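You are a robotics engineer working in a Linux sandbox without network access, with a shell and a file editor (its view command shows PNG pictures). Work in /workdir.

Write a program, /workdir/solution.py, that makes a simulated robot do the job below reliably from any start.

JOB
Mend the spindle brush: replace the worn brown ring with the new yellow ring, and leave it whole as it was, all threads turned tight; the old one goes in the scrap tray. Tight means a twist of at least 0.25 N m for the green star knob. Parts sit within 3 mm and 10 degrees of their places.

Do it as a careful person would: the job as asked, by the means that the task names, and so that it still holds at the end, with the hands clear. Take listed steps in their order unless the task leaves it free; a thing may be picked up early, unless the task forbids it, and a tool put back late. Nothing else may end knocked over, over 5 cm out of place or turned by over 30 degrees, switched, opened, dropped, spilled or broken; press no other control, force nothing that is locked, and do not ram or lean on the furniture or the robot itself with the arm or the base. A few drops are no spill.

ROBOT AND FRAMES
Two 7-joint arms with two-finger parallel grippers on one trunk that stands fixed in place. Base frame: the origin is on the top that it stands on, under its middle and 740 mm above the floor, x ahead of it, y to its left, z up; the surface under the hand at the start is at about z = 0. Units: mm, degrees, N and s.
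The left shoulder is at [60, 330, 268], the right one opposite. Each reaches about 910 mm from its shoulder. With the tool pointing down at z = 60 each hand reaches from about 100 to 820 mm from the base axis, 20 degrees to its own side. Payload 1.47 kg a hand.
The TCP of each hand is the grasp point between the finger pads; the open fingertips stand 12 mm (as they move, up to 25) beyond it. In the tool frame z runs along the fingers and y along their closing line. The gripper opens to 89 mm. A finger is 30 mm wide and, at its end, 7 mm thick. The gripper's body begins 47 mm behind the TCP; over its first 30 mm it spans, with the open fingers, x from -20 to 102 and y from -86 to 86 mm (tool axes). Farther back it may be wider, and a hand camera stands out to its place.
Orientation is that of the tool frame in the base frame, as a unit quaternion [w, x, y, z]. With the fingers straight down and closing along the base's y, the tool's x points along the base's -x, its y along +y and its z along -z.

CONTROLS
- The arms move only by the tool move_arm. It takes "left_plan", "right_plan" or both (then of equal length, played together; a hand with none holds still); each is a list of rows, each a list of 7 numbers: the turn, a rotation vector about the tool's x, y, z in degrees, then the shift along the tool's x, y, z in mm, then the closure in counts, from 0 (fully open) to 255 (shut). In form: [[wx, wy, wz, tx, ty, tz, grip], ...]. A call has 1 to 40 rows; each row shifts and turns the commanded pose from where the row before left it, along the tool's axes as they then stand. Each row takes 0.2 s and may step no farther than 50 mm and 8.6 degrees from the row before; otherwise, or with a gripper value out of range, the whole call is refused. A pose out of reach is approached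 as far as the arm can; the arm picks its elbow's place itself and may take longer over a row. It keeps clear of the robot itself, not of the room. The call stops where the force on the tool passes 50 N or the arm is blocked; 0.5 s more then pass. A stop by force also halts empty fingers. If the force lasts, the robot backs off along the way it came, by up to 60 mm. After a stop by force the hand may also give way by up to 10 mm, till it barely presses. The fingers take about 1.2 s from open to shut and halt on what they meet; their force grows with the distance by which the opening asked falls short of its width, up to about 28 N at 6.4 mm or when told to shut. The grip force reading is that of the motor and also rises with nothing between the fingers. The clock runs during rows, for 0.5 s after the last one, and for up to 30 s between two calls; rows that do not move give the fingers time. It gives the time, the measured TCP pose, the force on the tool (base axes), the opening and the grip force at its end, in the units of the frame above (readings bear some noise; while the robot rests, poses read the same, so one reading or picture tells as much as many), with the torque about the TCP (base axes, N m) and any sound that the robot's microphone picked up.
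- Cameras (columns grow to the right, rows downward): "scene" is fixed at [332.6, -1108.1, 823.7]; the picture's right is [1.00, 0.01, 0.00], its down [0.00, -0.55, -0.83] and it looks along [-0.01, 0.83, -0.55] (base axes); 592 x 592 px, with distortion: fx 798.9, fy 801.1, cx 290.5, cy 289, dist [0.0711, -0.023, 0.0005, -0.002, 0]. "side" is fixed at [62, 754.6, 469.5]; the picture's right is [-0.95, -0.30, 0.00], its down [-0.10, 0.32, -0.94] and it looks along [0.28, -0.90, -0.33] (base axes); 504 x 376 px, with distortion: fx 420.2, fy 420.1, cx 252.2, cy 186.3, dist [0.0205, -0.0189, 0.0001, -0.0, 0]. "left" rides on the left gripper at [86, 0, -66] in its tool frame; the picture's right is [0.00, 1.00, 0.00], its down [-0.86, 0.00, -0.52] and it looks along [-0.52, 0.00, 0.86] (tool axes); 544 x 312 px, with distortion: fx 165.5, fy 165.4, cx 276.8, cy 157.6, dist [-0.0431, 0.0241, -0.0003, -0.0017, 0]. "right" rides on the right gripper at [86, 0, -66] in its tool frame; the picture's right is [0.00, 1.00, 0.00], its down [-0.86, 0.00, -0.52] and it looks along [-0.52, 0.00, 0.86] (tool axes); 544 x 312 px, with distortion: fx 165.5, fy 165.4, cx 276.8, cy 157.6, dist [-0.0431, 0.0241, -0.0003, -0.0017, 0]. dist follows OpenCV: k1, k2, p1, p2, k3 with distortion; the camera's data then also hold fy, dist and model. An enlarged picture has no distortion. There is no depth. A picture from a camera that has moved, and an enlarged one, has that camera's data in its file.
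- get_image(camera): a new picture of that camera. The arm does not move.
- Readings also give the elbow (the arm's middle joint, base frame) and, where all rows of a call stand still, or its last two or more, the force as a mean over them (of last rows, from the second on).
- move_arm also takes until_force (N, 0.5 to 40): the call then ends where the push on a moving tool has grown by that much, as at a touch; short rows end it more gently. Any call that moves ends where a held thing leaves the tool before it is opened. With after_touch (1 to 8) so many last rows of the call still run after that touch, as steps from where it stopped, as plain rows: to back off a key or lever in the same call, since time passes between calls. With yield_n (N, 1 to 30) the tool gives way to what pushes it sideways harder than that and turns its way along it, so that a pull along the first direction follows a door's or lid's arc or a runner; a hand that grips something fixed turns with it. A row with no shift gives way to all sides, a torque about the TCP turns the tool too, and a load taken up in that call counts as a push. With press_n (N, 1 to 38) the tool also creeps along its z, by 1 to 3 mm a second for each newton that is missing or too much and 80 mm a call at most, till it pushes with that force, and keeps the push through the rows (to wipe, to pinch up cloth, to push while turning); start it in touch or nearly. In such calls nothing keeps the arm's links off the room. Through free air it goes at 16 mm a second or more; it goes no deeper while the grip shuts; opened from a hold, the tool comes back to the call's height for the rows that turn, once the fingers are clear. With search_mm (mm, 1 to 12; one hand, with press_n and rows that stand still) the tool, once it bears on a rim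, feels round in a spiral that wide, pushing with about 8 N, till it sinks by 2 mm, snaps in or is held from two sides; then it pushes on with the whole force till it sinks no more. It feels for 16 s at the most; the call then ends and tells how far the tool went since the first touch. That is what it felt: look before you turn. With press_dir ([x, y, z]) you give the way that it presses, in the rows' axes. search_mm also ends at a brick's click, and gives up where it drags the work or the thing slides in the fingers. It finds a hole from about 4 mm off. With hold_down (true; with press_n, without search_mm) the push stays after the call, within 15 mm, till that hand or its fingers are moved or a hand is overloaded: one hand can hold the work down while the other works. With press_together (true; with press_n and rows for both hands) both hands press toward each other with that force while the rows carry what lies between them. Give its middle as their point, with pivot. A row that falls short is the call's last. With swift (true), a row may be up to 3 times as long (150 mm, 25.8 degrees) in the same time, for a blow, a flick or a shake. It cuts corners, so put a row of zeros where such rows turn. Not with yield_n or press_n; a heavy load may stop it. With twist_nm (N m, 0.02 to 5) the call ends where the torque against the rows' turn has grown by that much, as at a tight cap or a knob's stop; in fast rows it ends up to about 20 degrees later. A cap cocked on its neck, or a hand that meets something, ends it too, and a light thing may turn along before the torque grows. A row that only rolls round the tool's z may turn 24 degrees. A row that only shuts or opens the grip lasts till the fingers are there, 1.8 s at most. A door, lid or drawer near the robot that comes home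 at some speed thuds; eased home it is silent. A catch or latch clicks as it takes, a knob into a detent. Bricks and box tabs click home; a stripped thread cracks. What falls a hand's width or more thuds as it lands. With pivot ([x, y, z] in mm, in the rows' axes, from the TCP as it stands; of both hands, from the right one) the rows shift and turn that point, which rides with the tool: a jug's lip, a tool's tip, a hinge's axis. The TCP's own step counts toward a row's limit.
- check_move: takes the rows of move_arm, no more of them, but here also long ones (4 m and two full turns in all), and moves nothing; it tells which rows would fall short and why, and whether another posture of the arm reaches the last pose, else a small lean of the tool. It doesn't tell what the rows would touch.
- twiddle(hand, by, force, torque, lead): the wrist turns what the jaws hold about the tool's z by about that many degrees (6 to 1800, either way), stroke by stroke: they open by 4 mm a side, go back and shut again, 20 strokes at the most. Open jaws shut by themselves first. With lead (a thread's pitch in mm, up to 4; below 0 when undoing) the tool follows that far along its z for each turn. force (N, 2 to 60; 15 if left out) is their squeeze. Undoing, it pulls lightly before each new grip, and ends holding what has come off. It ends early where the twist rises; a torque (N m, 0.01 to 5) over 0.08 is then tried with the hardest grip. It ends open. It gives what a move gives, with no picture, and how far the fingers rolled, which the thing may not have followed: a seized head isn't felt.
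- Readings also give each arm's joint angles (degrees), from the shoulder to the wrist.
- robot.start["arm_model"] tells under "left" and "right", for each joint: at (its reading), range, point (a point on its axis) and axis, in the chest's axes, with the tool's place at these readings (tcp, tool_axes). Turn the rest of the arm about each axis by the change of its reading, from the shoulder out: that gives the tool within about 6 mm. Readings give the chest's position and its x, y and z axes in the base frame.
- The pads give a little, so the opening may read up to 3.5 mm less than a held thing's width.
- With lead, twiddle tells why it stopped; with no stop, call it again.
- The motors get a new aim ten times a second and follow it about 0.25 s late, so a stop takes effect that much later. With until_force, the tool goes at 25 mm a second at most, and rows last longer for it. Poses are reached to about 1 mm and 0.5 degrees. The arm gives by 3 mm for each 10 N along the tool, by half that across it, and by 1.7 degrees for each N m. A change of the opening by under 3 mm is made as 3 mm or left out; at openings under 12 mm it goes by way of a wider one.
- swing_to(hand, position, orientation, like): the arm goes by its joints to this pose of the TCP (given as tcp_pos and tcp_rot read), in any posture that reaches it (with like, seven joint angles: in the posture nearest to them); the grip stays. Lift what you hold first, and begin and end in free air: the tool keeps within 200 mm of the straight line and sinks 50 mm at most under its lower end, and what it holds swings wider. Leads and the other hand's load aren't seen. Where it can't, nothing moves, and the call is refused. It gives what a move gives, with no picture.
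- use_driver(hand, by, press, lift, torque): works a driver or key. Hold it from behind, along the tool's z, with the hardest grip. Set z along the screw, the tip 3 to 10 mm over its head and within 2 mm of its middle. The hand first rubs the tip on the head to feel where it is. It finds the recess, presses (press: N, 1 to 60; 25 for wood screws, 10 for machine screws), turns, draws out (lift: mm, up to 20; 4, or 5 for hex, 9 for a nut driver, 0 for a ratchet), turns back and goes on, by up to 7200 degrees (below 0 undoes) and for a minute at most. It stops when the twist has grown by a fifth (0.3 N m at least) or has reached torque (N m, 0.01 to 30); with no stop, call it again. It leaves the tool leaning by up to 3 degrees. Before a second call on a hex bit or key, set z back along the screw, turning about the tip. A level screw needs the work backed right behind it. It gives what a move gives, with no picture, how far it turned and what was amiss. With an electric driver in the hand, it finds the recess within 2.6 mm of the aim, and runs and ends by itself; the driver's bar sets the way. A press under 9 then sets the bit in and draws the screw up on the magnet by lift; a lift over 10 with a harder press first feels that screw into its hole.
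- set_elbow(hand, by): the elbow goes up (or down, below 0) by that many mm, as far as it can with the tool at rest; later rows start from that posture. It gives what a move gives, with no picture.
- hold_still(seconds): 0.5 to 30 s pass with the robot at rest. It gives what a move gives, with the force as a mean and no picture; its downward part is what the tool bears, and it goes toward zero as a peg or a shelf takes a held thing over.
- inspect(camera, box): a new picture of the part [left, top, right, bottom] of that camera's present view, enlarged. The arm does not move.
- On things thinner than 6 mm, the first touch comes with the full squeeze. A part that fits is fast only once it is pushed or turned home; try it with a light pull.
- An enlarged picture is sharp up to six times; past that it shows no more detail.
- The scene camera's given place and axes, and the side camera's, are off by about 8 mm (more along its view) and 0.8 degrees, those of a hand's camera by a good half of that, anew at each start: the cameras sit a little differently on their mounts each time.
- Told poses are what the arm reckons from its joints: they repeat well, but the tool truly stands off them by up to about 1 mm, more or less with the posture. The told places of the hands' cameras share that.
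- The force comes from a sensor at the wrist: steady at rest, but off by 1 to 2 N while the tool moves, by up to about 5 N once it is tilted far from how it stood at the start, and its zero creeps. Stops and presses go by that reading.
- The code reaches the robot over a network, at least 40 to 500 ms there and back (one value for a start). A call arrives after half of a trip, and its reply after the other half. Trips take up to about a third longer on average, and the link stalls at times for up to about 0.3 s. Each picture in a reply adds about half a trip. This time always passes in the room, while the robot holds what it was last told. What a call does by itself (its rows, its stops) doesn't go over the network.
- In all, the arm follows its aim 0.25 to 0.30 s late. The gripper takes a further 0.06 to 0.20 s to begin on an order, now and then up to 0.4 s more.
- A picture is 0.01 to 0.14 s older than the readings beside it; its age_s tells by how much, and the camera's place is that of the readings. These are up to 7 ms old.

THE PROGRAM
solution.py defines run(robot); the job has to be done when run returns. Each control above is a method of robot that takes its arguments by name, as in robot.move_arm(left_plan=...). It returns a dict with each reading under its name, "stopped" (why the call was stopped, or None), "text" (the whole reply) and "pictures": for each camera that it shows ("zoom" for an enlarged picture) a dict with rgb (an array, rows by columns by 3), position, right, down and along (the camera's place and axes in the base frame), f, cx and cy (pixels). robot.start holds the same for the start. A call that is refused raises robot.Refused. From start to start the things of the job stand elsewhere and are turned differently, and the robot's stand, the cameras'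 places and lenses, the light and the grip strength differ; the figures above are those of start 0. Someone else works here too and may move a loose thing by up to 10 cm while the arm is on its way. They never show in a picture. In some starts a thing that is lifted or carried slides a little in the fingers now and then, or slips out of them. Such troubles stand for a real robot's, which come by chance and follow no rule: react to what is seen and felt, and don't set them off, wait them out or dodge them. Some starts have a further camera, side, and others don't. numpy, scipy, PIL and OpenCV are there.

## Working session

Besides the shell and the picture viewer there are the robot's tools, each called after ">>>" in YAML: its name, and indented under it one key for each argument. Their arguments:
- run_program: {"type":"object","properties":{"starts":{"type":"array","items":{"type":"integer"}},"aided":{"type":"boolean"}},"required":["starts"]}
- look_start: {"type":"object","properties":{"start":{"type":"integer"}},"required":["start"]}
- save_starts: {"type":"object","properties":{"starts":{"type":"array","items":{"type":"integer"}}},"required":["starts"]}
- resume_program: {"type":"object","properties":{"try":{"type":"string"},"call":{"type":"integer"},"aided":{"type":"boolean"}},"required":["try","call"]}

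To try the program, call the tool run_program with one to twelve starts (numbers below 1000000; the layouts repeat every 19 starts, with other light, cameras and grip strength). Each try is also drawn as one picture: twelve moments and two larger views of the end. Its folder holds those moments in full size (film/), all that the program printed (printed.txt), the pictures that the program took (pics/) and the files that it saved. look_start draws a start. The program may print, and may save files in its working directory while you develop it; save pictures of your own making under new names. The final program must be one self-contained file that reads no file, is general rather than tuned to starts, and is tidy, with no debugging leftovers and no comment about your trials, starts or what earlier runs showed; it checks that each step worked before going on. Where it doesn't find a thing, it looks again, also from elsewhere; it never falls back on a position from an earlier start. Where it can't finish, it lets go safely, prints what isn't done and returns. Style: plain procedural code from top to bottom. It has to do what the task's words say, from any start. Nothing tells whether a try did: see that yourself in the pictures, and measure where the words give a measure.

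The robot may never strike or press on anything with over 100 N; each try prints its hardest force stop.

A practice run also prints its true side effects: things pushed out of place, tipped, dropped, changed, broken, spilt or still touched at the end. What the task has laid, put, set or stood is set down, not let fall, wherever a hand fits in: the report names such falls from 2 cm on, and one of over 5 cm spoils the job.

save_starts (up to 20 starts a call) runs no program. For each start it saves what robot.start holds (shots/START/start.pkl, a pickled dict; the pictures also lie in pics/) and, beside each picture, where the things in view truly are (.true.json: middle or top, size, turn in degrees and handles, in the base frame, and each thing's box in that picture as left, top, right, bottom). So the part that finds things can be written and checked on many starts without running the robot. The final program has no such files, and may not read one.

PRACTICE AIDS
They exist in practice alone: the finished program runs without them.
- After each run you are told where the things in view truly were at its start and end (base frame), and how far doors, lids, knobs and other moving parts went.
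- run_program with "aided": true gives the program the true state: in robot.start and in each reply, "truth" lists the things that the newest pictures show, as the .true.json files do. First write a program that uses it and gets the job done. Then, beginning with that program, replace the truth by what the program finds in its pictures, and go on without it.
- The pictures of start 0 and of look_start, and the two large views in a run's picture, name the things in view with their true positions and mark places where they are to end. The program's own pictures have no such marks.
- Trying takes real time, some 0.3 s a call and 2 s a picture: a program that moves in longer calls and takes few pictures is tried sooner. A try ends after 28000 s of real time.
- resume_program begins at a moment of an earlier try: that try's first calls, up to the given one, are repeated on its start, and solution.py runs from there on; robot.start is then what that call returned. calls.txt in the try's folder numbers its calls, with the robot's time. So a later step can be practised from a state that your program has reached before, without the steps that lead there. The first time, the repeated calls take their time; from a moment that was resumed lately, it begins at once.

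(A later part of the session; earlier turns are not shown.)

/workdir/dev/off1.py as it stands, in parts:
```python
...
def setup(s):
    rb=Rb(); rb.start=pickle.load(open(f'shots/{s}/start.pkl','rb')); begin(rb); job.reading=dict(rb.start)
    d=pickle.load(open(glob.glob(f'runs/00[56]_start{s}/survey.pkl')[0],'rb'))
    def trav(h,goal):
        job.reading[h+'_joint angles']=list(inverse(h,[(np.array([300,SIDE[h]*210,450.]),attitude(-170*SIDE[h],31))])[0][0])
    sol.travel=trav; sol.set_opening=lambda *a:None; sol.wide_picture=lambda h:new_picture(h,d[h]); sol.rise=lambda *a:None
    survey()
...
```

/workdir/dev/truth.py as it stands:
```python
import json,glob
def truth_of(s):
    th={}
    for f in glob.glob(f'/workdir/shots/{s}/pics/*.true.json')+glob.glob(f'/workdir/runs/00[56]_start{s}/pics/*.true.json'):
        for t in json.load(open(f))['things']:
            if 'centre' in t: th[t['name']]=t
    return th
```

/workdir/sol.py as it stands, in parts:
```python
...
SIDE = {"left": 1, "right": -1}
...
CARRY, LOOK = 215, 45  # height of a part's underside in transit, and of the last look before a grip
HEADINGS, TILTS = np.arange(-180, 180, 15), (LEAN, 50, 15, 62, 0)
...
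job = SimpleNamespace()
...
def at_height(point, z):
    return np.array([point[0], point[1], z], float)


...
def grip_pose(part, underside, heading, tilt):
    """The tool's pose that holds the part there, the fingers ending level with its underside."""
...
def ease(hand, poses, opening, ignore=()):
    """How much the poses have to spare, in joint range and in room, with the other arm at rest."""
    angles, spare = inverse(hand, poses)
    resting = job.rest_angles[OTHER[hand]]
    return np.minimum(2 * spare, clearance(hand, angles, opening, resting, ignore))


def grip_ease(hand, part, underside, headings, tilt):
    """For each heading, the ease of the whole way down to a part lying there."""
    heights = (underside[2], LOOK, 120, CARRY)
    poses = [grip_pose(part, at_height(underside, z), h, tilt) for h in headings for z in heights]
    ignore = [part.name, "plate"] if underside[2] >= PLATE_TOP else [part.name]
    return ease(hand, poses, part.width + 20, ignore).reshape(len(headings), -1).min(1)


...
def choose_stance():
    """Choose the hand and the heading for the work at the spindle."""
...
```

```bash
cd /workdir && sed -n 420,860p sol.py
```

```text
def close_up(hand, point, size):
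    """An enlarged picture of a patch of that size around the point."""
    (position, facing), (offset, axes) = pose(hand), job.mount[hand]
    view = new_picture(hand, job.robot.start["pictures"][hand])
    view.position, view.axes = position + facing @ offset, facing @ axes
    middle = project(view, point)
    half = size / 2 * view.lens["f"] / ((point - view.position) @ view.axes[:, 2])
    box = np.clip([*(middle - half), *(middle + half)], 0, view.rgb.shape[1::-1] * 2)
    reply = command("inspect", camera=hand, box=[int(v) for v in box])
    return new_picture(hand, reply["pictures"]["zoom"])


def sample(image, picture, points, how=cv2.INTER_LINEAR, outside=0):
    pixels = project(picture, points).astype(np.float32)
    return cv2.remap(image, pixels, None, how, borderValue=(outside,) * 3)


def colours(picture, blur):
    """Each pixel's colour in the terms of COLOURS."""
    rgb = cv2.GaussianBlur(picture.rgb.astype(np.float32), (0, 0), blur)
    ratio = np.log((rgb + 4) / (job.table_colour[picture.hand] + 4))
    red, green, blue = np.moveaxis(ratio, -1, 0)
    return np.stack([red - green, blue - green, ratio.mean(-1)], -1).astype(np.float32)


def colour_map(picture, colour, points):
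    """1 where a grid of points shows that colour, else 0."""
    image = colours(picture, 0.5 if "dist" in picture.lens else 1.5)
    misfit = [(((image - known[1:]) * (1, 1, 0.12)) ** 2).sum(-1) for known in COLOURS]
    match = np.array([known[0] == colour for known in COLOURS], np.float32)[np.argmin(misfit, 0)]
    return sample(match, picture, points)


def ring_mean(image, inner, outer):
    """Each cell's mean over a ring around it, with radii in cells."""
    steps = np.arange(-int(outer), int(outer) + 1)
    radius = np.hypot(*np.meshgrid(steps, steps))
    kernel = ((radius >= inner) & (radius <= outer)).astype(np.float32)
    return cv2.filter2D(image, -1, kernel / kernel.sum(), borderType=cv2.BORDER_CONSTANT)


def likeness(picture, thing, around, span):
    """A grid of places for the thing's underside, and how well the colours fit at each."""
    cell = max(1, span / 200)
    steps = np.arange(-span - thing.width, span + thing.width, cell)
    places = np.stack(np.meshgrid(steps, steps, [0.0]), -1)[:, :, 0] + around
    face = places + [0, 0, thing.height * (1 if thing.kind in RINGS else 0.6)]
    shown = colour_map(picture, COLOUR_OF.get(thing.kind, thing.kind), face)
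    inner, outer = SIZES[thing.kind][2] / cell, thing.width / 2 / cell
    score = ring_mean(shown, inner, outer - 1 / cell) - ring_mean(shown, 1.15 * outer, 1.5 * outer)
    if inner * cell > 8:
        score -= 0.6 * ring_mean(shown, 0, 0.7 * inner)
    near = apart(places, around) <= span
    return places[near], score[near]


def outline(kind, yaw):
    """Points along each straight piece of a part's edges, and the pieces' normals."""
    points, normals = [], []
    for radius, angles, depth in EDGES[kind]:
        turns = [yaw + quarter + angle for quarter in range(0, 360, 90) for angle in angles]
        corners = np.array([radius * direction(turn) for turn in turns])
        for a, b in zip(corners, np.roll(corners, -1, 0)):
            points.append(np.linspace(a, b, 8)[1:-1] + [0, 0, SIZES[kind][1] - depth])
            normals.append([(a + b) / np.linalg.norm(a + b)])
    return np.array(points), np.array(normals)


def edge_score(image, picture, kind, places, yaw, width):
    """How much of the part's outline shows as an edge, with its underside at each of the places."""
    points, normals = outline(kind, yaw)
    inside, outside = (
        sample(image, picture, places[:, None] + (points + s * normals).reshape(-1, 3))
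        for s in (-width, width))
    step = (inside - outside).reshape(len(places), *points.shape).mean(2)
    contrast = np.linalg.norm(step * (2, 2, 1), axis=-1)
    return (contrast / (contrast + 0.15)).mean(1)


def ring_yaw(picture, place):
    """The turn of a ring's square hole, told by the twelve-sided rim of its dark hub."""
    turns, radii = np.arange(0, 360, 2), np.arange(11, 17.5, 0.05)
    rays = np.array([direction(turn) for turn in turns])
    red = cv2.GaussianBlur(picture.rgb[..., 0].astype(np.float32), (0, 0), 1)
    strip = sample(red, picture, place + [0, 0, SIZES["white"][1]] + radii[:, None, None] * rays)
    strip = cv2.GaussianBlur(np.log(strip + 20), (0, 0), 0.6, sigmaY=3)
    rim = radii[np.argmax(np.gradient(strip, axis=0), axis=0)]
    yaws = np.arange(-45, 45, 0.5)
    off = abs(wrap(turns - yaws[:, None], 90))
    misfit = rim - np.where(off < 20, 13.63 / np.cos(np.radians(off)),
                            14.16 / np.cos(np.radians(off - 32.5)))
    # Take out the errors of size and centre, giving less and less weight to stray points.
    basis = np.column_stack([rays[:, :2], np.ones(len(turns))])
    left = misfit - np.median(misfit, axis=1, keepdims=True)
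    for tolerance in (1, 0.6, 0.4, 0.25, 0.15):
        weighted = basis.T / (1 + (left[:, None] / tolerance) ** 2) ** 2
        errors = np.linalg.solve(weighted @ basis, weighted @ misfit[:, :, None])
        left = misfit - (basis @ errors)[:, :, 0]
    return yaws[np.argmax((1 / (1 + (left / 0.15) ** 2)).sum(1))]


def fit_edges(picture, kind, place, span, depth=0):
    """Fit a part's outline near the place; returns the place, its yaw and the score (0 to 1).

    With depth, the place may also move that far along the line of sight.
    """
    sight = place + [0, 0, SIZES[kind][1]] - true_camera(picture)[0]
    scale = picture.lens["f"] / (sight @ picture.axes[:, 2])
    yaw = 0
    for step, width in ((0.8, 1.1), (0.4, 0.7), (0.2, 0.45), (0.08, 0.4)):
        image = colours(picture, 0.6 * width * scale)
        shifts = np.arange(-round(span / step), round(span / step) + 1) * step
        tries = place + np.stack(np.meshgrid(shifts, shifts, [0.0]), -1).reshape(-1, 3)
        place = tries[np.argmax(edge_score(image, picture, kind, tries, yaw, width))]
        if depth:
            tries = place + np.linspace(-depth, depth, 21)[:, None] * sight / abs(sight[2])
            place = tries[np.argmax(edge_score(image, picture, kind, tries, yaw, width))]
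        if kind in RINGS:
            yaw = ring_yaw(picture, place)
        span, depth = 3 * step / 2, depth / 2
    return place, yaw, edge_score(image, picture, kind, place[None], yaw, width)[0]


def measure(picture, part, around, span, depth=0):
    """Find the part within span of a place, by colour and then by its edges; None if not there."""
    places, scores = likeness(picture, part, around, span)
    if scores.max() < 0.45:
        return None
    place, yaw, score = fit_edges(picture, part.kind, places[np.argmax(scores)], 5, depth)
    return (place, yaw) if score > 0.25 else None


# ---------------------------------------------------------------- finding things

def viewpoints(hand):
    """Poses from which the hand's camera looks straight down on the table from high up."""
    s = SIDE[hand]
    return [(np.array([x, s * y, 450.0]), attitude(s * heading, 31))
            for x, y, heading in ((260, 190, -170), (330, 160, -60), (260, 360, 60))]


def map_table(pictures):
    """Note where the table is bare, and how far each point is from large things and its edges."""
    job.bare = np.max([colour_map(p, "table", GRID) for p in pictures], axis=0) > 0.5
    covered = (~job.bare).astype(np.uint8)
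    disc = cv2.getStructuringElement(cv2.MORPH_ELLIPSE, (21, 21))
    large = cv2.morphologyEx(covered, cv2.MORPH_OPEN, disc)
    large = cv2.dilate(large, np.ones((7, 7), np.uint8)) & covered
    job.room = CELL * (cv2.distanceTransform(1 - large, cv2.DIST_L2, 5)
                       - cv2.distanceTransform(large, cv2.DIST_L2, 5))


def unobscured(picture, places):
    """Which of the places the camera sees past the robot and the spindle."""
    balls = [trunk_balls()]
    for hand in SIDE:
        centres, radii = arm_balls(hand, np.array([job.reading[hand + "_joint angles"]]), 0)
        count = 16 if hand == picture.hand else None
        balls.append((centres[0, :count], radii[:count]))
    if job.axis is not None:
        balls.append(([at_height(job.axis, z) for z in range(40, 170, 15)], [24] * 9))
    centres = np.vstack([b[0] for b in balls]) - picture.position
    rays = places - picture.position
    rays /= np.linalg.norm(rays, axis=1, keepdims=True)
    along = np.maximum(rays @ centres.T, 0)
    return ((centres ** 2).sum(1) - along ** 2 > np.hstack([b[1] for b in balls]) ** 2).all(1)


def floor_at(place):
    """The height of what a loose part would lie on there."""
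    if job.tray.place is not None and apart(place, job.tray.place) < 60:
        return TRAY_FLOOR
    return PLATE_TOP if apart(place, job.axis) < 58 else 0


def spot(picture, thing, misses=()):
    """Look for a loose thing anywhere in a wide picture; tells whether its place is now known."""
    places, scores = likeness(picture, thing, np.array([250.0, 0, 0]), 700)
    places, scores = places[scores > 0.4], scores[scores > 0.4]
    taken = [t.place for t in job.things if t.place is not None and t is not thing
             and not t.mounted and t.kind != "tray" and thing.kind != "tray"]
    possible = (room_at(places) > 5) & unobscured(picture, places + [0, 0, thing.height])
    possible &= sum(apart(places, place) < 25 for place in [*taken, *taken, *misses]) < 2
    if not possible.any():
        return False
    place = places[possible][np.argmax(scores[possible])]
    thing.place = at_height(place, 0 if thing.kind == "tray" else floor_at(place))
    thing.yaw, thing.mounted = None, False
    return True


def search(thing, hand, misses=()):
    """Look for a loose thing from where the hand is, then from all viewpoints of both hands."""
    thing.place = None
    rise(hand)
    if spot(wide_picture(hand), thing, misses):
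        return True
    for views in zip(viewpoints(hand), viewpoints(OTHER[hand])):
        for looker, view in zip((hand, OTHER[hand]), views):
            if ease(looker, [view], 89)[0] > 0 and reach(looker, view):
                if spot(wide_picture(looker), thing, misses):
                    return True
    return False


def survey():
    """Map the table and find the spindle, the tray and the yellow ring."""
    hands = sorted(SIDE, key=lambda hand: SIDE[hand] * pose(hand)[0][1])
    pictures = []
    for hand in hands:
        set_opening(hand, 0)
    for views in zip(*map(viewpoints, hands)):
        for hand, view in zip(hands, views):
            travel(hand, view)
        for hand in hands:
            pictures.append(wide_picture(hand))
            middle = sample(pictures[-1].rgb, pictures[-1], GRID[45:85, 70:130])
            job.table_colour.setdefault(hand, np.median(middle, (0, 1)))
        map_table(pictures)
        above = np.array([250.0, 0, job.knob.seat])
        found = [likeness(picture, job.knob, above, 600) for picture in pictures]
        places = found[0][0]
        scores = sum(ring[1] for ring in found) * (room_at(places) > 60)
        if scores.max() > 0.55:
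            job.axis = at_height(places[np.argmax(scores)], 0)
            break
    else:
        raise RuntimeError("the spindle's knob is nowhere to be seen")
    choose_rest()
    for thing in (job.tray, job.yellow):
        nearest = sorted(pictures[-2:], key=lambda p: apart(p.position, job.axis))
        if not any(spot(p, thing) for p in nearest) and not search(thing, "left"):
            raise RuntimeError(f"the {thing.name} is nowhere to be seen")


# ---------------------------------------------------------------- choosing how to work

def choose_rest():
    """For each arm, a pose near its own column and well away from the spindle."""
    for hand, s in SIDE.items():
        places = [[60, 330 * s, 450] + 280 * direction(s * turn) for turn in range(-30, 91, 15)]
        index = np.argmax([min(400, apart(place, job.axis)) for place in places])
        job.rest_poses[hand] = (places[index], attitude(s * (15 * index - 30), 0))
        job.rest_angles[hand] = inverse(hand, [job.rest_poses[hand]])[0][0]


def roll_range(hand):
    """The lowest heading and the angle through which the upright hand can turn over the knob."""
    poses = [grip_pose(job.knob, at_height(job.axis, z), h, 0)
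             for h in HEADINGS for z in (job.knob.seat, CARRY)]
    free = ease(hand, poses, 70, ["spindle"]).reshape(len(HEADINGS), 2).min(1) > 8
    wrist = inverse(hand, poses[::2])[0][:, 6]
    free &= abs(wrist) < 165
    runs = [np.argmin(np.roll(free, -i)) for i in range(len(free))]
    return HEADINGS[np.argmax(runs)], 15 * (max(runs) - 1)


def choose_stance():
    """Choose the hand and the heading for the work at the spindle."""
    ring, best = job.yellow, 0
    for hand in SIDE:
        poses = [grip_pose(ring, at_height(job.axis, z) - back * direction(h), h, LEAN)
                 for h in HEADINGS for z, back in ((ring.seat, 0), (150, 0), (CARRY, 0), (CARRY, 50))]
        eases = ease(hand, poses, 75, ["spindle"]).reshape(len(HEADINGS), -1).min(1)
        first, stroke = roll_range(hand)
        to_tray = grip_ease(hand, job.brown, job.tray.place + [0, 0, TRAY_FLOOR], HEADINGS, LEAN).max() > 2
        to_ring = grip_ease(hand, ring, ring.place, HEADINGS, LEAN).max() > 3
        merit = min(eases.max(), 35) + stroke / 20 + 8 * to_tray + 8 * to_ring
        if eases.max() > 5 and stroke >= 90 and merit > best:
            best, job.hand, job.heading = merit, hand, HEADINGS[np.argmax(eases)]
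            job.first_heading, job.stroke = first, stroke
    if not best:
        raise RuntimeError("neither arm has room to work at the spindle")


def calibrate(hand):
    """Find how the hand's camera sits on its mount, from views of the knob on the spindle."""
    seat, pictures, used = at_height(job.axis, job.knob.seat), [], []
    for tilt, ahead, aside, z in ((0, 0, 0, 240),) * 3 + (
            (LEAN, 0, 0, 235), (LEAN, -65, 35, 240), (LEAN, -20, -40, 235), (LEAN, -35, 0, 325)):
        views = [(at_height(seat, z) + ahead * direction(h) + aside * direction(h + 90),
                  attitude(h, tilt)) for h in HEADINGS]
        if tilt:
            merit = -abs(wrap(HEADINGS - (job.heading if hand == job.hand else heading_of(hand))))
        else:
            merit = np.min([abs(wrap(HEADINGS - h)) for h in used or [job.heading]], axis=0)
            merit = -abs(merit - 120)
        free = ease(hand, views, 75) > 12
        for index in [i for i in np.argsort(-merit, kind="stable") if free[i]][:5:2]:
            if reach(hand, views[index]):
                if not pictures:
                    set_opening(hand, 75)
                pictures.append(close_up(hand, seat + [0, 0, 15], 80 if pictures else 110))
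                used.append(HEADINGS[index])
                break
    for _ in range(2):
        seat, agreeing = solve_mount(pictures, seat) if pictures else (seat, 0)
    if agreeing >= 4:
        job.axis = at_height(seat, 0)
    elif hand == job.hand:
        raise RuntimeError("the views of the knob do not agree")
    else:
        job.mount_error[hand] = np.zeros(6)


def solve_mount(pictures, seat):
    """Fit the camera's mount and the knob's place; returns it and how many pictures agree."""
    hand, top = pictures[0].hand, [0, 0, job.knob.height]
    seen = []
    for picture in pictures:
        found = measure(picture, job.knob, seat, 30, depth=14)
        if found:
            distance = np.linalg.norm(found[0] + top - true_camera(picture)[0])
            seen.append((picture, project(picture, found[0] + top), distance))

    def misfit(values):
        knob = at_height(values[6:], seat[2]) + top
        terms = [values[:3] / 15, values[3:6] / 1.5, (knob - seat)[:2] / 100]
        for picture, pixel, distance in seen:
            reckoned = np.linalg.norm(knob - true_camera(picture, values)[0])
            terms.append((project(picture, knob, values) - pixel) * reckoned / picture.lens["f"])
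            terms.append([(reckoned - distance) / 10])
        return np.concatenate(terms)

    fit = least_squares(misfit, [*job.mount_error[hand], *seat[:2]], loss="soft_l1")
    job.mount_error[hand] = fit.x[:6]
    return at_height(fit.x[6:], seat[2]), (np.hypot(fit.fun[8::3], fit.fun[9::3]) < 2).sum()


def grips_for_mounting(part):
    """Hand, headings and tilt with which the part can go straight onto the spindle."""
    if part.kind == "knob":
        return job.hand, HEADINGS, 0
    if part.kind in RINGS and part.yaw is not None:
        return job.hand, job.heading + part.yaw - job.shaft_yaw + np.arange(0, 360, 90), LEAN
    return job.hand, HEADINGS, LEAN


def all_grips():
    return [(hand, HEADINGS, tilt) for tilt in TILTS for hand in (job.hand, OTHER[job.hand])]


def choose_grip(part, place, options):
    """Of the options (hand, headings, tilt), the first if it has room there, else a roomy one."""
    best, grip, enough = 2, None, 4.5
    for hand, headings, tilt in options:
        eases = np.minimum(grip_ease(hand, part, place, headings, tilt), 15)
        for tried, blocked in job.blocked_grips:
            if apart(tried, place) < 15 and blocked[::2] == (hand, tilt):
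                eases[abs(wrap(headings - blocked[1])) < 10] = 0
        if eases.max() > best:
            wrist = inverse(hand, [grip_pose(part, place, h, tilt) for h in headings])[0][:, 6]
            turn = abs(wrist - job.reading[hand + "_joint angles"][6])
            merit = (eases - 2) * (1 - turn / 600)
            best, grip = eases.max(), (hand, headings[np.argmax(merit)], tilt)
        if best > enough:
            break
        enough = 12
    return grip


def free_place(part, hand, tilt, taker):
    """A bare patch near the spindle where this hand can lay the part and the taker can grip it."""
    free = (ring_mean(job.bare.astype(np.float32), 0, 40 / CELL) > 0.97) & (job.room > 75)
    for centre, middle, half, _ in lumps([part.name]):
        free &= apart(GRID, centre) > middle + half + 62
    for place, _ in job.blocked_grips:
        free &= apart(GRID, place) > 60
    places = GRID[::3, ::3][free[::3, ::3]]
    behind = np.maximum(0, 140 - places[:, 0])
    places = places[np.argsort(apart(places, job.axis) + 2 * behind)][:150]
    headings = job.heading + HEADINGS[::2]
    best = (3, None)
    for count, place in enumerate(places):
        rating = grip_ease(hand, part, place, headings, tilt).max()
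        if rating > best[0]:
            taken = grip_ease(taker, part, place, headings, 0 if part.kind == "knob" else LEAN)
            # A ring may come to lie at any turn, so one side of four must be in reach for each.
            taken = taken.reshape(4, 3).max(0).min() if part.kind in RINGS else taken.max()
            best = max(best, (min(rating, taken), place), key=lambda entry: entry[0])
        if best[0] > max(8, 20 - count / 5):
            break
    if best[1] is None:
        raise RuntimeError(f"there is no room to lay down the {part.name}")
    return best[1], choose_grip(part, best[1], [(hand, headings, tilt)])[1]


# ---------------------------------------------------------------- taking and laying down

def look_for(part, hand, misses=()):
    """Find a part that has left the fingers: on the spindle, or else on the table."""
    job.held = None
    set_opening(hand, part.width + 20)
    rise(hand)
    if apart(pose(hand)[0], job.axis) < 70 and on_spindle(part):
        return
    if not search(part, hand, misses) and not on_spindle(part):
        raise RuntimeError(f"the {part.name} is lost")


def on_spindle(part):
    """Look whether the part sits on the spindle, at whatever height."""
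    if not reach(job.hand, grip_pose(job.yellow, at_height(job.axis, CARRY), job.heading, LEAN)):
        return False
    set_opening(job.hand, 80)
    picture = close_up(job.hand, at_height(job.axis, part.seat + 20), 90)
    places = np.array([at_height(job.axis, z) for z in range(part.seat - 2, STUD_TOP + 2)])
    scores = edge_score(colours(picture, 1.5), picture, part.kind, places, job.shaft_yaw, 0.7)
    found = measure(picture, part, places[np.argmax(scores)], 4)
    if found:
        part.place, part.mounted = at_height(job.axis, found[0][2]), True
    return bool(found)


def close_on(part, hand, heading, tilt):
    """Go down around the part, grip it and lift it; tells whether the hand then holds it."""
    position, facing = grip_pose(part, part.place, heading, tilt)
    if lower(hand, position, facing, 8) > 12 or apart(pose(hand)[0], position) > 4:
        job.blocked_grips.append((part.place, (hand, heading, tilt)))
        return False
    if part.mounted and part.kind == "white":
        note_shaft(part)
    set_opening(hand, 0)
    if not holds(hand, part):
        return False
    job.held = SimpleNamespace(part=part, hand=hand, heading=heading, tilt=tilt, yaw=part.yaw,
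                               offset=facing.T @ (part.place - pose(hand)[0]) * (1, 0, 1))
    part.place, part.mounted = None, False
    rise(hand)
    return holds(hand, part)


def note_shaft(ring):
    """From a ring between the open fingers, refine the shaft's place and the turn of its square."""
    found = measure(close_up(job.hand, ring.place + [0, 0, ring.height], 70), ring, ring.place, 5)
    if found and ring.name not in job.shaft_views:
        job.shaft_views[ring.name] = found
        places, yaws = zip(*job.shaft_views.values())
        job.axis = at_height(np.mean(places, axis=0), 0)
```

```bash
cd /workdir && sed -n 860,1300p sol.py
```

```text
        job.axis = at_height(np.mean(places, axis=0), 0)
        job.shaft_yaw = yaws[0] + np.mean(wrap(np.array(yaws) - yaws[0], 90))
    ring.yaw = job.shaft_yaw


def approach(part, grip):
    """Bring the open hand down to just above the part; False if the arm does not get there."""
    hand, heading, tilt = grip
    if not reach(hand, grip_pose(part, at_height(part.place, CARRY), heading, tilt)):
        return False
    job.closure[hand] = closure_for(part.width + 20)
    z, step = (185, 8) if part.mounted else (LOOK, 35)
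    return move(hand, *grip_pose(part, at_height(part.place, z), heading, tilt), step=step)


def take(part, wanted):
    """Lift the part from wherever it is, with the grip that wanted(part) names if there is room."""
    misses = []
    for _ in range(20):
        if not part.mounted:
            grip = choose_grip(part, part.place, [wanted(part)] + all_grips())
        elif part.kind == "knob":
            grip = (job.hand, job.first_heading, 0)
        else:
            grip = (job.hand, job.heading, LEAN)
        if not grip:
            raise RuntimeError(f"there is no room to grip the {part.name}")
        hand, heading, tilt = grip
        planned = part.place
        if not approach(part, grip):
            job.blocked_grips.append((planned, grip))
            continue
        if not part.mounted:
            found = measure(close_up(hand, planned + [0, 0, part.height], 110), part, planned, 35)
            if not found:
                misses.append(planned)
                look_for(part, hand, misses)
                continue
            part.place, part.yaw = found
            grip = choose_grip(part, part.place, [wanted(part), (hand, np.array([heading]), tilt)])
            if (not grip or grip[::2] != (hand, tilt) or abs(wrap(grip[1] - heading)) > 10
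                    or apart(part.place, planned) > 15):
                continue
            heading = grip[1]
            move(hand, *grip_pose(part, at_height(part.place, 30), heading, tilt))
        if close_on(part, hand, heading, tilt):
            return
        look_for(part, hand)
    raise RuntimeError(f"the {part.name} cannot be picked up")


def carry_pose(underside, heading):
    """The tool's pose that puts the held part's underside at that point."""
    facing = attitude(heading, job.held.tilt)
    return underside - facing @ job.held.offset, facing


def carry(place, heading):
    """Carry the held part to a point; tells whether it got there, still in the fingers."""
    hand, part = job.held.hand, job.held.part
    if not reach(hand, carry_pose(at_height(place, CARRY), heading)):
        return False
    if holds(hand, part) and place[2] != CARRY:
        return move(hand, *carry_pose(place, heading), step=25) and holds(hand, part)
    return holds(hand, part)


def release(place, heading, margin=20):
    held = job.held
    set_opening(held.hand, held.part.width + margin)
    held.part.place = place
    held.part.yaw = (held.yaw or 0) + heading - held.heading
    job.held = None
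    rise(held.hand)


def set_down(place, heading, margin=20):
    """Lower the held part till it rests at the place and let go; False if it does not get there."""
    hand, part = job.held.hand, job.held.part
    if not carry(at_height(place, 36), heading):
        return False
    left = lower(hand, *carry_pose(place + [0, 0, 8], heading), 4)
    if left < 2 and holds(hand, part):
        left = lower(hand, *carry_pose(place - [0, 0, 8], heading), 4, step=2) - 16
    if left > 2 or not holds(hand, part):
        return False
    release(place, heading, margin)
    return True


def lay_aside(taker):
    """Lay the held part on the table within the taker's reach, or find it if it slips away."""
    hand, part = job.held.hand, job.held.part
    for _ in range(4):
        place, heading = free_place(part, hand, job.held.tilt, taker)
        if set_down(place, heading):
            return
        if not holds(hand, part):
            look_for(part, hand)
            return
        job.blocked_grips.append((place, (hand, heading, job.held.tilt)))
    raise RuntimeError(f"the {part.name} cannot be laid down")


# ---------------------------------------------------------------- the steps of the job

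def knob_is_free():
    """Pull lightly at the gripped knob; if its thread holds, come back down."""
    position, facing = job.aim[job.hand]
    if move(job.hand, position + [0, 0, 12], step=2, until_force=6):
        return True
    move(job.hand, position, facing)
    return False


def knob_pose(heading, raised=0):
    """The tool's pose for the knob on the spindle, raised that far from its seat."""
    return grip_pose(job.knob, at_height(job.knob_axis, job.knob.seat + raised), heading, 0)


def regrip_knob(heading, raised):
    """Open, roll the hand back to one end of its stroke and take the knob again."""
    hand, middle = job.hand, job.first_heading + job.stroke / 2
    set_opening(hand, 58)
    roll(hand, wrap(heading_of(hand) - middle) + middle - heading)
    move(hand, *knob_pose(heading, raised))
    set_opening(hand, 0)
    if not holds(hand, job.knob):
        raise RuntimeError("the knob is not between the fingers")


def sight_knob():
    """Where the knob appears to be, seen at a slant from the pose that grips it on its seat."""
    hand, knob, heading = job.hand, job.knob, job.first_heading + job.stroke
    set_opening(hand, 70)
    above = reach(hand, knob_pose(heading, CARRY - knob.seat))
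    if not above or lower(hand, *knob_pose(heading), 8) > 4:
        raise RuntimeError("the fingers do not get down to the knob")
    seat = at_height(job.knob_axis, knob.seat)
    seen = measure(close_up(hand, seat + [0, 0, knob.height], 80), knob, seat, 10)
    if not seen:
        raise RuntimeError("the knob is not to be seen between the fingers")
    return seen[0]


def unscrew_knob(turns):
    """Undo the knob, which holds for that many turns at least, and lay it on the table."""
    hand, knob = job.hand, job.knob
    for turned in range(0, 14 * 360, job.stroke):
        regrip_knob(job.first_heading, np.clip(PITCH * turned / 360 - 1, 0, THREAD))
        roll(hand, -job.stroke, lead=PITCH)
        if turned + job.stroke > turns * 360 and knob_is_free():
            break
    else:
        raise RuntimeError("the knob does not come off")
    job.held = SimpleNamespace(part=knob, hand=hand, heading=heading_of(hand), tilt=0, yaw=0,
                               offset=np.array([0, 0, fingertip(knob.width) + 3]))
    knob.place, knob.mounted = None, False
    give_up_grip(knob)


def take_off(part):
    """Take the part off the spindle and lay it on the table."""
    for _ in range(5):
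        if not part.mounted:
            return
        take(part, grips_for_mounting)
        lay_aside(job.hand)
    raise RuntimeError(f"the {part.name} stays on the spindle")


def look_at_tray(hand, heading):
    """Bring the tray's place up to date, looking past what the hand holds."""
    tray = job.tray
    before = tray.place
    for back in (100, 50, 0):
        view = carry_pose(at_height(before, CARRY) - back * direction(heading), heading)
        if (back == 0 or ease(hand, [view], 55)[0] > 5) and reach(hand, view):
            break
    places, scores = likeness(wide_picture(hand), tray, before, 160)
    if scores.max() > 0.6:
        tray.place = places[scores > scores.max() - 0.03].mean(0)
    elif not search(tray, hand):
        raise RuntimeError("the scrap tray is lost")


def lies_in_tray(ring, hand):
    """Look down from where the hand is whether the ring lies within the tray."""
    picture = wide_picture(hand)
    places, scores = likeness(picture, job.tray, ring.place, 45)
    return scores.max() > 0.4 and likeness(picture, ring, ring.place, 25)[1].max() > 0.4


def scrap(ring):
    """Put the worn ring into the tray, by way of the table if only the other arm reaches it."""
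    for _ in range(8):
        floor = at_height(job.tray.place, TRAY_FLOOR)
        grip = choose_grip(ring, floor, all_grips())
        if not grip:
            raise RuntimeError("neither arm reaches into the scrap tray")
        if not job.held:
            take(ring, lambda part: (grip[0], HEADINGS, grip[2]))
        hand = job.held.hand
        direct = choose_grip(ring, floor, [(hand, HEADINGS, job.held.tilt)])
        if not direct:
            lay_aside(grip[0])
            continue
        look_at_tray(hand, direct[1])
        if apart(job.tray.place, floor) < 25:
            if set_down(at_height(job.tray.place, TRAY_FLOOR), direct[1], margin=14):
                if lies_in_tray(ring, hand):
                    return
        if job.held and not holds(hand, ring):
            look_for(ring, hand)
    raise RuntimeError("the brown ring does not get into the scrap tray")


def check_seat_in_hand(heading):
    """Measure how the held part sits in the fingers; False if it has slid too far to be used."""
    held = job.held
    position, facing = pose(held.hand)
    expected = position + facing @ held.offset
    picture = close_up(held.hand, expected + [0, 0, held.part.height], 70)
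    place, yaw, score = fit_edges(picture, held.part.kind, expected, 6)
    if score < 0.25 or apart(place, expected) > 3.5:
        return False
    held.offset = facing.T @ (place - position)
    if held.part.kind in RINGS:
        held.yaw, held.heading = yaw, heading
    return True


def slide_on(attempt):
    """Thread the held part onto the spindle, down to its seat; tells whether it got there."""
    held = job.held
    hand, part, heading = held.hand, held.part, job.heading
    if not carry(at_height(job.axis, CARRY) - 50 * direction(heading), heading):
        return False
    if not check_seat_in_hand(heading):
        return False
    if part.kind in RINGS:
        turn = wrap(job.shaft_yaw - held.yaw, 90)
        if abs(turn) > 12:
            return False
        heading += turn + (0, 0, 3, -3)[attempt % 4]
    move(hand, *carry_pose(at_height(job.axis, 200), heading))
    move(hand, *carry_pose(at_height(job.axis, 180), heading))
    left = lower(hand, *carry_pose(at_height(job.axis, part.seat + 5), heading), 8)
    if left < 3 and holds(hand, part):
        lower(hand, *carry_pose(at_height(job.axis, part.seat - 6), heading), 5, step=2)
    if left >= 3 or not holds(hand, part):
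        return False
    release(at_height(job.axis, part.seat), heading)
    part.mounted = True
    return True


def fetch_for_mounting(part):
    """Get the part into the working hand with a grip that suits the spindle."""
    for _ in range(5):
        take(part, grips_for_mounting)
        hand, headings, tilt = grips_for_mounting(part)
        if (job.held.hand, job.held.tilt) == (hand, tilt):
            if abs(wrap(headings - job.held.heading)).min() < 10:
                return
        lay_aside(job.hand)
    raise RuntimeError(f"the {part.name} cannot be gripped as the spindle needs it")


def give_up_grip(part):
    """After a failed try: lay the part down for a fresh grip, or find it if it has slipped."""
    rise(job.hand)
    if holds(job.hand, part):
        lay_aside(job.hand)
    else:
        look_for(part, job.hand)


def put_on(part):
    for attempt in range(8):
        fetch_for_mounting(part)
        if slide_on(attempt):
            return
        give_up_grip(part)
    raise RuntimeError(f"the {part.name} does not go onto the spindle")


def start_knob():
    """Set the held knob on the stud and turn it in a little; tells whether its thread holds."""
    hand, knob, heading = job.hand, job.knob, job.first_heading + job.stroke
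    if not carry(at_height(job.knob_sight, CARRY), heading) or not check_seat_in_hand(heading):
        return False
    move(hand, *carry_pose(at_height(job.knob_sight, STUD_TOP + 8), heading))
    position, facing = carry_pose(at_height(job.knob_sight, knob.seat), heading)
    if lower(hand, position, facing, 4, step=1.5) > THREAD + 3 or not holds(hand, knob):
        return False
    for turned in range(0, 540, job.stroke):
        if turned:
            regrip_knob(heading, THREAD)
        move(hand, at_height(job.aim[hand][0], pose(hand)[0][2] - 1), facing)
        if not roll(hand, job.stroke, step=15, lead=PITCH, twist_nm=0.2):
            return False
    return not knob_is_free()


def tighten_knob():
    """Run the knob down stroke by stroke and turn it tight; tells whether it sits on its seat."""
    hand, heading = job.hand, job.first_heading + job.stroke
    job.held = None
    for turned in range(540, 12 * 360, job.stroke):
        regrip_knob(heading, max(0, THREAD - PITCH * turned / 360))
        slack = job.reading[hand + "_moment"][2]
        if roll(hand, job.stroke, step=8, lead=PITCH, twist_nm=0.2):
            continue
        for _ in range(20):
            roll(hand, 1.5)
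            if job.reading[hand + "_moment"][2] - slack > TIGHT:
                if command("hold_still", seconds=0.5)[hand + "_moment"][2] - slack > TIGHT:
                    return apart(sight_knob(), job.knob_sight) < 2
    raise RuntimeError("the knob does not get tight")


def screw_on_knob():
    for _ in range(6):
        fetch_for_mounting(job.knob)
        if not start_knob():
            give_up_grip(job.knob)
        elif tighten_knob():
            job.knob.mounted = True
            return
        else:
            unscrew_knob(0)
    raise RuntimeError("the knob's thread does not take")


def new_thing(name, kind, seat=None):
    return SimpleNamespace(name=name, kind=kind, seat=seat, width=SIZES[kind][0],
                           height=SIZES[kind][1], place=None, yaw=None, mounted=False)


def begin(robot):
    """Set up what is known before the first look."""
    vars(job).update(robot=robot, reading=robot.start, axis=None, shaft_yaw=0, shaft_views={},
                     held=None, rest_poses={}, rest_angles={}, table_colour={},
                     blocked_grips=[], room=np.zeros(GRID.shape[:2]) - 100, mount={},
                     closure=dict.fromkeys(SIDE, 0), resting=dict.fromkeys(SIDE, False),
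                     mount_error={hand: np.zeros(6) for hand in SIDE})
    job.aim = {hand: pose(hand) for hand in SIDE}
    for hand, (position, facing) in job.aim.items():
        camera = robot.start["pictures"][hand]
        job.mount[hand] = (facing.T @ (camera["position"] - position), facing.T @ camera_axes(camera))
    job.stack = [new_thing(*entry) for entry in STACK]
    job.knob, job.brown = job.stack[0], job.stack[-1]
    job.yellow = new_thing("yellow ring", "yellow", job.brown.seat)
    job.tray = new_thing("scrap tray", "tray")
    job.things = [*job.stack, job.yellow, job.tray]


def let_go():
    """Lay down whatever is still held, as far as that can be done, and draw both hands clear."""
    with suppress(RuntimeError, job.robot.Refused):
        if job.held:
            rise(job.held.hand)
            lay_aside(job.held.hand)
    for hand in SIDE:
        with suppress(RuntimeError, job.robot.Refused):
            if job.held and job.held.hand == hand and holds(hand, job.held.part):
                lower(hand, at_height(pose(hand)[0], 10), None, 4)
            set_opening(hand, 80)
            rise(hand)


def run(robot):
    begin(robot)
    undone = ["the brown ring is not in the scrap tray", "the yellow ring is not on the spindle",
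              "the brush is not whole", "the knob is not tight"]
    try:
        survey()
        choose_stance()
        calibrate(OTHER[job.hand])
        calibrate(job.hand)
        for part in job.stack:
            part.place, part.mounted = at_height(job.axis, part.seat), True
        job.knob_axis = job.axis
        job.knob_sight = sight_knob()
        unscrew_knob(5)
        for part in job.stack[:-1]:
            take_off(part)
        scrap(job.brown)
        undone.pop(0)
        put_on(job.yellow)
        undone.pop(0)
        for part in reversed(job.stack[1:-1]):
            put_on(part)
        screw_on_knob()
        undone.clear()
        rest(job.hand)
    except (RuntimeError, robot.Refused) as trouble:
        print(f"Stopped: {trouble}.")
        let_go()
    if undone:
        print("Not done: " + "; ".join(undone) + ".")
    else:
        print("The brush is mended and the worn ring is in the scrap tray.")
```

```bash
cd /workdir && cat dev/off1.py && cat dev/hooks.py && cat dev/sum.sh && ls runs | tail -20 && ls dev && ls shots | head -50
```

```text
# offline: survey + stance on saved pictures
import sys,pickle,glob,time; sys.path.insert(0,'/workdir')
import sol; from sol import *
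exec(open('dev/truth.py').read())
from PIL import Image
class Rb:
    class Refused(Exception): pass
def setup(s):
    rb=Rb(); rb.start=pickle.load(open(f'shots/{s}/start.pkl','rb')); begin(rb); job.reading=dict(rb.start)
    d=pickle.load(open(glob.glob(f'runs/00[56]_start{s}/survey.pkl')[0],'rb'))
    def trav(h,goal):
        job.reading[h+'_joint angles']=list(inverse(h,[(np.array([300,SIDE[h]*210,450.]),attitude(-170*SIDE[h],31))])[0][0])
    sol.travel=trav; sol.set_opening=lambda *a:None; sol.wide_picture=lambda h:new_picture(h,d[h]); sol.rise=lambda *a:None
    survey()
if __name__=='__main__':
  np.set_printoptions(precision=0,suppress=True,linewidth=200); ims=[]
  for s in map(int,sys.argv[1:]) if sys.argv[1:] else range(19):
    t=time.time(); T=truth_of(s); setup(s)
    e=[job.axis[:2]-T['green star knob']['centre'][:2],job.yellow.place[:2]-T['yellow ring']['centre'][:2],job.tray.place[:2]]
    choose_stance(); h=job.hand
    g=[choose_grip(job.yellow,job.yellow.place,[(x,HEADINGS,35)]) for x in SIDE]; tr=[choose_grip(job.brown,at_height(job.tray.place,4),[(x,HEADINGS,35)]) for x in SIDE]
    print(s,job.axis[:2],*e,h,job.heading,job.first_heading,job.stroke,roll_range(OTHER[h])[1],'Y',[x and int(x[1]) for x in g],'T',[x and int(x[1]) for x in tr],round(time.time()-t,1),flush=True)
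    im=np.zeros(job.room.shape+(3,),'uint8'); im[...,2]=job.bare*200; im[...,0]=(job.room<0)*200
    ims.append(im[::-1,::-1])
  ims+=[0*ims[0]]*(-len(ims)%7)
  Image.fromarray(np.vstack([np.hstack(ims[i:i+7]) for i in range(0,len(ims),7)])).save('/tmp/a.png')


# ======================= development hooks (not part of the program)
import time as _time, functools as _ft, traceback as _tb
np.set_printoptions(precision=1, suppress=True, linewidth=250)
_log = open('log.txt', 'w'); _depth = [0]; _truth = {}
def _w(*a):
    print('%6.1f %s' % (job.reading['clock'] if hasattr(job,'reading') else 0, ' ' * _depth[0]), *a, file=_log, flush=True)
def _s(v):
    if isinstance(v, SimpleNamespace): return getattr(v, 'name', 'pic')
    if isinstance(v, np.ndarray): return str(np.round(v, 1)) if v.size < 9 and v.ndim<2 else '_'
    if isinstance(v, (tuple, list)): return '(' + ','.join(_s(x) for x in v[:4]) + ')'
    if isinstance(v, (float, np.floating)): return '%.2f' % v
    return '' if callable(v) else str(v)
def _wrap(name, enter=True, extra=None):
    f = globals()[name]
    @_ft.wraps(f)
    def g(*a, **k):
        if enter: _w('>', name, *map(_s, a))
        _depth[0] += 1
        try: r = f(*a, **k)
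        except Exception as e:
            _w('!', name, repr(e)); raise
        finally: _depth[0] -= 1
        if r is not None or extra or not enter: _w('<', name, *([] if enter else map(_s, a)), '=', _s(r), extra(a, r) if extra else '')
        return r
    globals()[name] = g
_command = command; _n = [0]
def command(name, **k):
    try: r = _command(name, **k); _n[0] += 1
    except job.robot.Refused as e:
        _w('REFUSED', _n[0], name, str(e)[:200]); raise
    if 'truth' in r and r.get('pictures'): _truth['t'] = r['truth']
    h = k.get('hand') or k.get('camera') or ('left' if 'left_plan' in k else 'right')
    if name in ('move_arm', 'swing_to'):
        _w('.', _n[0], name[:2], h[0], np.array(r[h + '_tcp_pos']), 'F', np.array(r[h + '_force']), 'Mz', r[h + '_moment'][2], 'w', r[h + '_width'], 'J', *np.round(r[h + '_joint angles']).astype(int), (r['stopped'] or '')[:110], *[l for l in r['text'].split('\n') if 'sound' in l or 'heard' in l])
    else: _w('.', _n[0], name)
    return r
def _vs(kind, place):
    key = {'knob': 'knob', 'flange': 'flange', 'spacer': 'spacer'}.get(kind, kind)
    c = [t for t in _truth.get('t', []) if key in t['name'] and 'centre' in t]
    if not c: return ''
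    t = min(c, key=lambda t: np.linalg.norm(np.array(t['centre']) - place - [0, 0, SIZES[kind][1] / 2]))
    return 'ERR %s yaw %s tilt %s' % (place + [0, 0, SIZES[kind][1] / 2] - t['centre'], t['yaw'], t.get('tilt'))
for _f in 'survey take lay_aside scrap put_on slide_on start_knob tighten_knob unscrew_knob search look_for on_spindle look_at_tray set_down give_up_grip rest'.split(): _wrap(_f)
for _f in 'choose_grip free_place lower check_seat_in_hand knob_is_free measure'.split(): _wrap(_f, False)
_wrap('spot', False, lambda a, r: _s(a[1].place))
_wrap('likeness', False, lambda a, r: '%.2f %s' % (r[1].max(), r[0][r[1].argmax()]))
_wrap('fit_edges', False, lambda a, r: _vs(a[1], r[0]))
_wrap('calibrate', True, lambda a, r: '%s %s' % (job.mount_error[a[0]], job.axis))
_wrap('solve_mount', False)
_wrap('note_shaft', False, lambda a, r: '%s %.1f' % (job.axis, job.shaft_yaw))
_wrap('choose_stance', False, lambda a, r: (job.hand, job.heading, job.first_heading, job.stroke))
import pickle as _pk, base64 as _b64, zlib as _z
def _checkpoint(name):
    f = globals()[name]
    def g(*a):
        state = {k: v for k, v in vars(job).items() if k not in ('robot', 'reading')}
        _pk.dump((state, a), open('state_%03d_%s.pkl' % (_n[0], name), 'wb'))
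        return f(*a)
    globals()[name] = g
for _f in 'unscrew_knob take_off scrap put_on screw_on_knob start_knob tighten_knob'.split(): _checkpoint(_f)
def _restore(robot, blob):
    state, a = _pk.loads(_z.decompress(_b64.b64decode(blob)))
    vars(job).update(state, robot=robot, reading=robot.start)
    return a
_wrap('sight_knob', False); _wrap('lies_in_tray', False); _wrap('let_go')
_travel = travel
def travel(hand, goal):
    r = _travel(hand, goal)
    if not r: _w('! travel', hand, goal[0])
    return r
_run = run
def run(robot):
    try: _run(robot)
    except Exception: _w(_tb.format_exc()); raise
    _w('END')
# summary of notable events in run folders
for d in "$@"; do echo "== $d $(cat $d/printed.txt | tr '\n' ' ')"; grep "False\|! \|> look_for\|> search\|on_spindle\|give_up\|Error\|N$\|sound\|heard\|force on the tool pass\|blocked\|> slide_on [1-9]\|> let_go" $d/log.txt | grep -v "knob_is_free\|give_up_grip knob" | cut -c1-150 | sed 's/  */ /g' | head -${N:-14}; done
009_start1
009_start3
010_start3
011_start3
012_start0
012_start1
012_start3
012_start7
013_start1
014_start21
014_start23
014_start24
014_start25
014_start27
014_start28
014_start29
014_start30
015_start0
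016_start0
016_start1
build.sh
cover.py
e1.py
e10.py
e11.py
e12.py
e2.py
e3.py
e4.py
e5.py
e6.py
e7.py
e8.py
e9.py
ed.py
hooks.py
kin.py
ld.py
lib0.py
mont.py
off1.py
probe.py
resume.py
sol_v1.py
sum.sh
t1.py
t10.py
t2.py
t3.py
t4.py
t5.py
t6.py
t7.py
t8.py
t9.py
truth.py
v0.py
0
1
10
11
12
13
14
15
16
17
18
2
3
4
5
6
7
8
9
```

```bash
cd /workdir && cat > dev/t11.py <<'EOF'
import sys; sys.path.insert(0,'/workdir'); sys.path.insert(0,'/workdir/dev')
from off1 import *
np.set_printoptions(precision=0,suppress=True,linewidth=250)
for s in map(int,sys.argv[1:]):
    setup(s); choose_stance(); print('layout',s,job.axis,job.hand,job.heading,job.first_heading,job.stroke,'yellow',job.yellow.place,'tray',job.tray.place)
    print('H',HEADINGS)
    for hand in SIDE:
        poses = [grip_pose(job.knob, at_height(job.axis, z), h, 0) for h in HEADINGS for z in (job.knob.seat, CARRY)]
        print(hand,'roll',ease(hand, poses, 70, ["spindle"]).reshape(len(HEADINGS), 2).min(1))
        for tilt in TILTS:
            print(hand,tilt,np.maximum(-9,grip_ease(hand,job.yellow,job.yellow.place,HEADINGS,tilt)))
EOF
python3 dev/t11.py 9 2 11
```

```text
layout 9 [171. 230.   0.] left -165 -90 105 yellow [72. 78.  0.] tray [204. 514.   0.]
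H [-180 -165 -150 -135 -120 -105  -90  -75  -60  -45  -30  -15    0   15   30   45   60   75   90  105  120  135  150  165]
left roll [13. 13.  4.  3.  4.  8. 16. 16. 16. 16. 16. 16. 16. 13.  4.  3.  4.  8. 16.  4.  1. -4. -0.  3.]
left 35 [ 7. 13. 15. -9. -9. -9. -9. -9. -9. -9.  1. -0. -2. -2. -8. -7. -7. -7. -8. -2. -2. -2.  1.  4.]
left 50 [ 8. 14.  9. -9. -9. -9. -9. -9. -9. -9.  1. -2. -2. -3. -7. -9. -8. -8. -8. -3. -3. -1.  3.  6.]
left 15 [ 4. 11.  3.  1. -9. -9. -9. -9. -9. -2.  0. -2. -2.  1.  1. -1. -2. -2. -7.  2.  1. -2. -2.  0.]
left 62 [10.  8.  0. -9. -9. -9. -9. -9. -9. -9. -6. -9. -5. -5. -8. -9. -7. -4. -9. -4. -5. -0.  4.  6.]
left 0 [ 1.  4.  1. -3. -4. -4.  0.  4.  3.  1. -1. -1.  1.  4.  5.  3.  3.  3. -4.  5.  3.  1. -1. -1.]
right roll [-5. -6. -6. -7. -7. -6. -6. -6. -8. -9. -9. -8. -6. -6. -6. -7. -7. -6. -6. -8. -6. -7. -7. -5.]
right 35 [ 7. 13. 21.  0. -6. -9. -9. -9. -3.  4.  1. -1. -6. -4. -8. -7. -7. -9. -9. -9. -2. -2.  1.  4.]
right 50 [ 8. 14.  9. -9. -9. -9. -9. -9. -2.  4. -2. -6. -9. -8. -7. -8. -8. -9. -9. -4. -3. -1.  3.  6.]
right 15 [ 4. 11.  3. -0. -3. -5. -8. -5. -2.  1.  0. -2. -2.  1.  1. -1. -5. -9. -9. -9. -3. -2. -2.  0.]
right 62 [10. 17.  8. -9. -9. -9. -9. -8.  2.  4. -6. -9. -6. -5. -8. -9. -7. -5. -9. -4. -5. -0.  4.  6.]
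right 0 [ 1.  4.  1. -3. -4. -4. -7.  4.  3.  1. -1. -1.  1.  4.  5.  3.  3.  3.  3.  5.  3.  1. -1. -1.]
layout 2 [ 222. -127.    0.] left -150 135 315 yellow [ 111. -237.    0.] tray [250. 154.   0.]
H [-180 -165 -150 -135 -120 -105  -90  -75  -60  -45  -30  -15    0   15   30   45   60   75   90  105  120  135  150  165]
left roll [55. 35. 19. 13. 14. 25. 44. 51. 42. 38. 41. 48. 59. 60. 55. 54. 54. 56. 29. -1. 11. 38. 41. 48.]
left 35 [-8. -8. -9. -9. -9. -7. -9. -9. -8. -8. -9. -9. -9. -9. -9. -9. -9. -9. -9. -9. -9. -9. -9. -9.]
left 50 [-4. -4. -9. -9. -9. -3. -9. -9. -3. -9. -9. -9. -9. -9. -9. -9. -9. -9. -9. -9. -9. -9. -9. -9.]
left 15 [-9. -9. -9. -8. -6. -5. -6. -8. -9. -9. -9. -9. -9. -9. -9. -9. -9. -9. -9. -9. -9. -9. -9. -9.]
left 62 [-3. -2. -9. -9. -9. -1. -9. -1. -3. -8. -9. -9. -9. -9. -9. -9. -9. -9. -9. -9. -9. -9. -9. -9.]
left 0 [-9. -9. -9. -9. -9. -9. -9. -9. -9. -9. -9. -9. -9. -9. -9. -9. -9. -9. -9. -9. -9. -9. -9. -9.]
right roll [42. 42. 33.  3.  7. 37. 42. 42. 42. 42. 42. 42. 42. 42. 42. 42. 42. 42. 42. 42. 42. 42. 42. 42.]
right 35 [-2.  1. -9. -9. -9. -4.  2.  1. -0. -8. -9. -9. -9. -9. -9. -9. -9. -9. -9. -9. -9. -9. -9. -9.]
right 50 [-2. -1. -9. -9. -9. -7. -4. -1. -1. -9. -9. -9. -9. -9. -9. -9. -9. -9. -9. -9. -9. -9. -9. -9.]
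right 15 [-9. -9. -9. -9. -9. -9. -9. -9. -9. -9. -9. -9. -9. -9. -9. -9. -9. -9. -9. -9. -9. -9. -9. -9.]
right 62 [-4. -4. -9. -9. -9. -8. -6. -5. -4. -8. -9. -9. -9. -9. -9. -9. -9. -9. -9. -9. -9. -9. -9. -9.]
right 0 [-9. -9. -9. -9. -9. -9. -9. -9. -9. -9. -9. -9. -9. -9. -9. -9. -9. -9. -9. -9. -9. -9. -9. -9.]
layout 11 [219.  71.   0.] right 150 -90 315 yellow [ 118. -198.    0.] tray [250. 364.   0.]
H [-180 -165 -150 -135 -120 -105  -90  -75  -60  -45  -30  -15    0   15   30   45   60   75   90  105  120  135  150  165]
left roll [56. 56. 56. 56. 56. 56. 56. 56. 56. 56. 56. 56. 56. 56. 56. 56. 56. 56. 53. 23. -7. 17. 47. 56.]
left 35 [ 1.  0. -0. -0.  0. -4. -9. -9. -1. -4. -7. -6. -6. -9. -9. -9. -9. -9. -9. -9. -4. -1.  1.  2.]
left 50 [ 4.  5.  6.  6.  5.  4. -9. -9.  0. -2. -6. -9. -9. -9. -9. -9. -9. -9. -9. -9. -9. -9.  1.  2.]
left 15 [-0. -3. -6. -6. -3. -0.  1. -1. -3. -5. -5. -4. -6. -9. -9. -9. -9. -6. -4. -5. -5. -3. -0.  2.]
left 62 [ 5. 13. 23. 21. -0. -9. -9. -9. -7. -2. -4. -9. -9. -9. -9. -9. -9. -9. -9. -9. -9. -9. -9.  3.]
left 0 [-1. -6. -8. -4. -3. -3. -1. -3. -5. -5. -3. -1. -1. -3. -3. -3. -3. -1. -1. -3. -5. -5. -3. -1.]
right roll [85. 85. 67. 37.  7.  3. 33. 63. 85. 85. 85. 85. 85. 85. 85. 85. 85. 85. 80. 64. 58. 61. 71. 85.]
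right 35 [18. 14.  7.  0. -7. -6.  1.  9. 16. 17.  5. -9. -9. -9. -9. -9. -9. -9. -9. -9. -9. -9. -9.  6.]
right 50 [ 6.  4.  0. -4. -8. -7. -3.  1.  0.  2.  8.  2. -9. -9. -9. -9. -9. -9. -9. -9. -9. -1.  2.  8.]
right 15 [-9. -9. -9. -9. -9. -9. -9. -9. -9. -9. -9. -9. -9. -9. -9. -9. -9. -9. -9. -9. -9. -9. -9. -9.]
right 62 [-0. -1. -3. -5. -9. -9. -5. -2. -7. -2. -1. -9. -9. -9. -9. -9. -9. -9. -9. -9. -7. -7. -3. -1.]
right 0 [-9. -9. -9. -9. -9. -9. -9. -9. -9. -9. -9. -9. -9. -9. -9. -9. -9. -9. -9. -9. -9. -9. -9. -9.]
```

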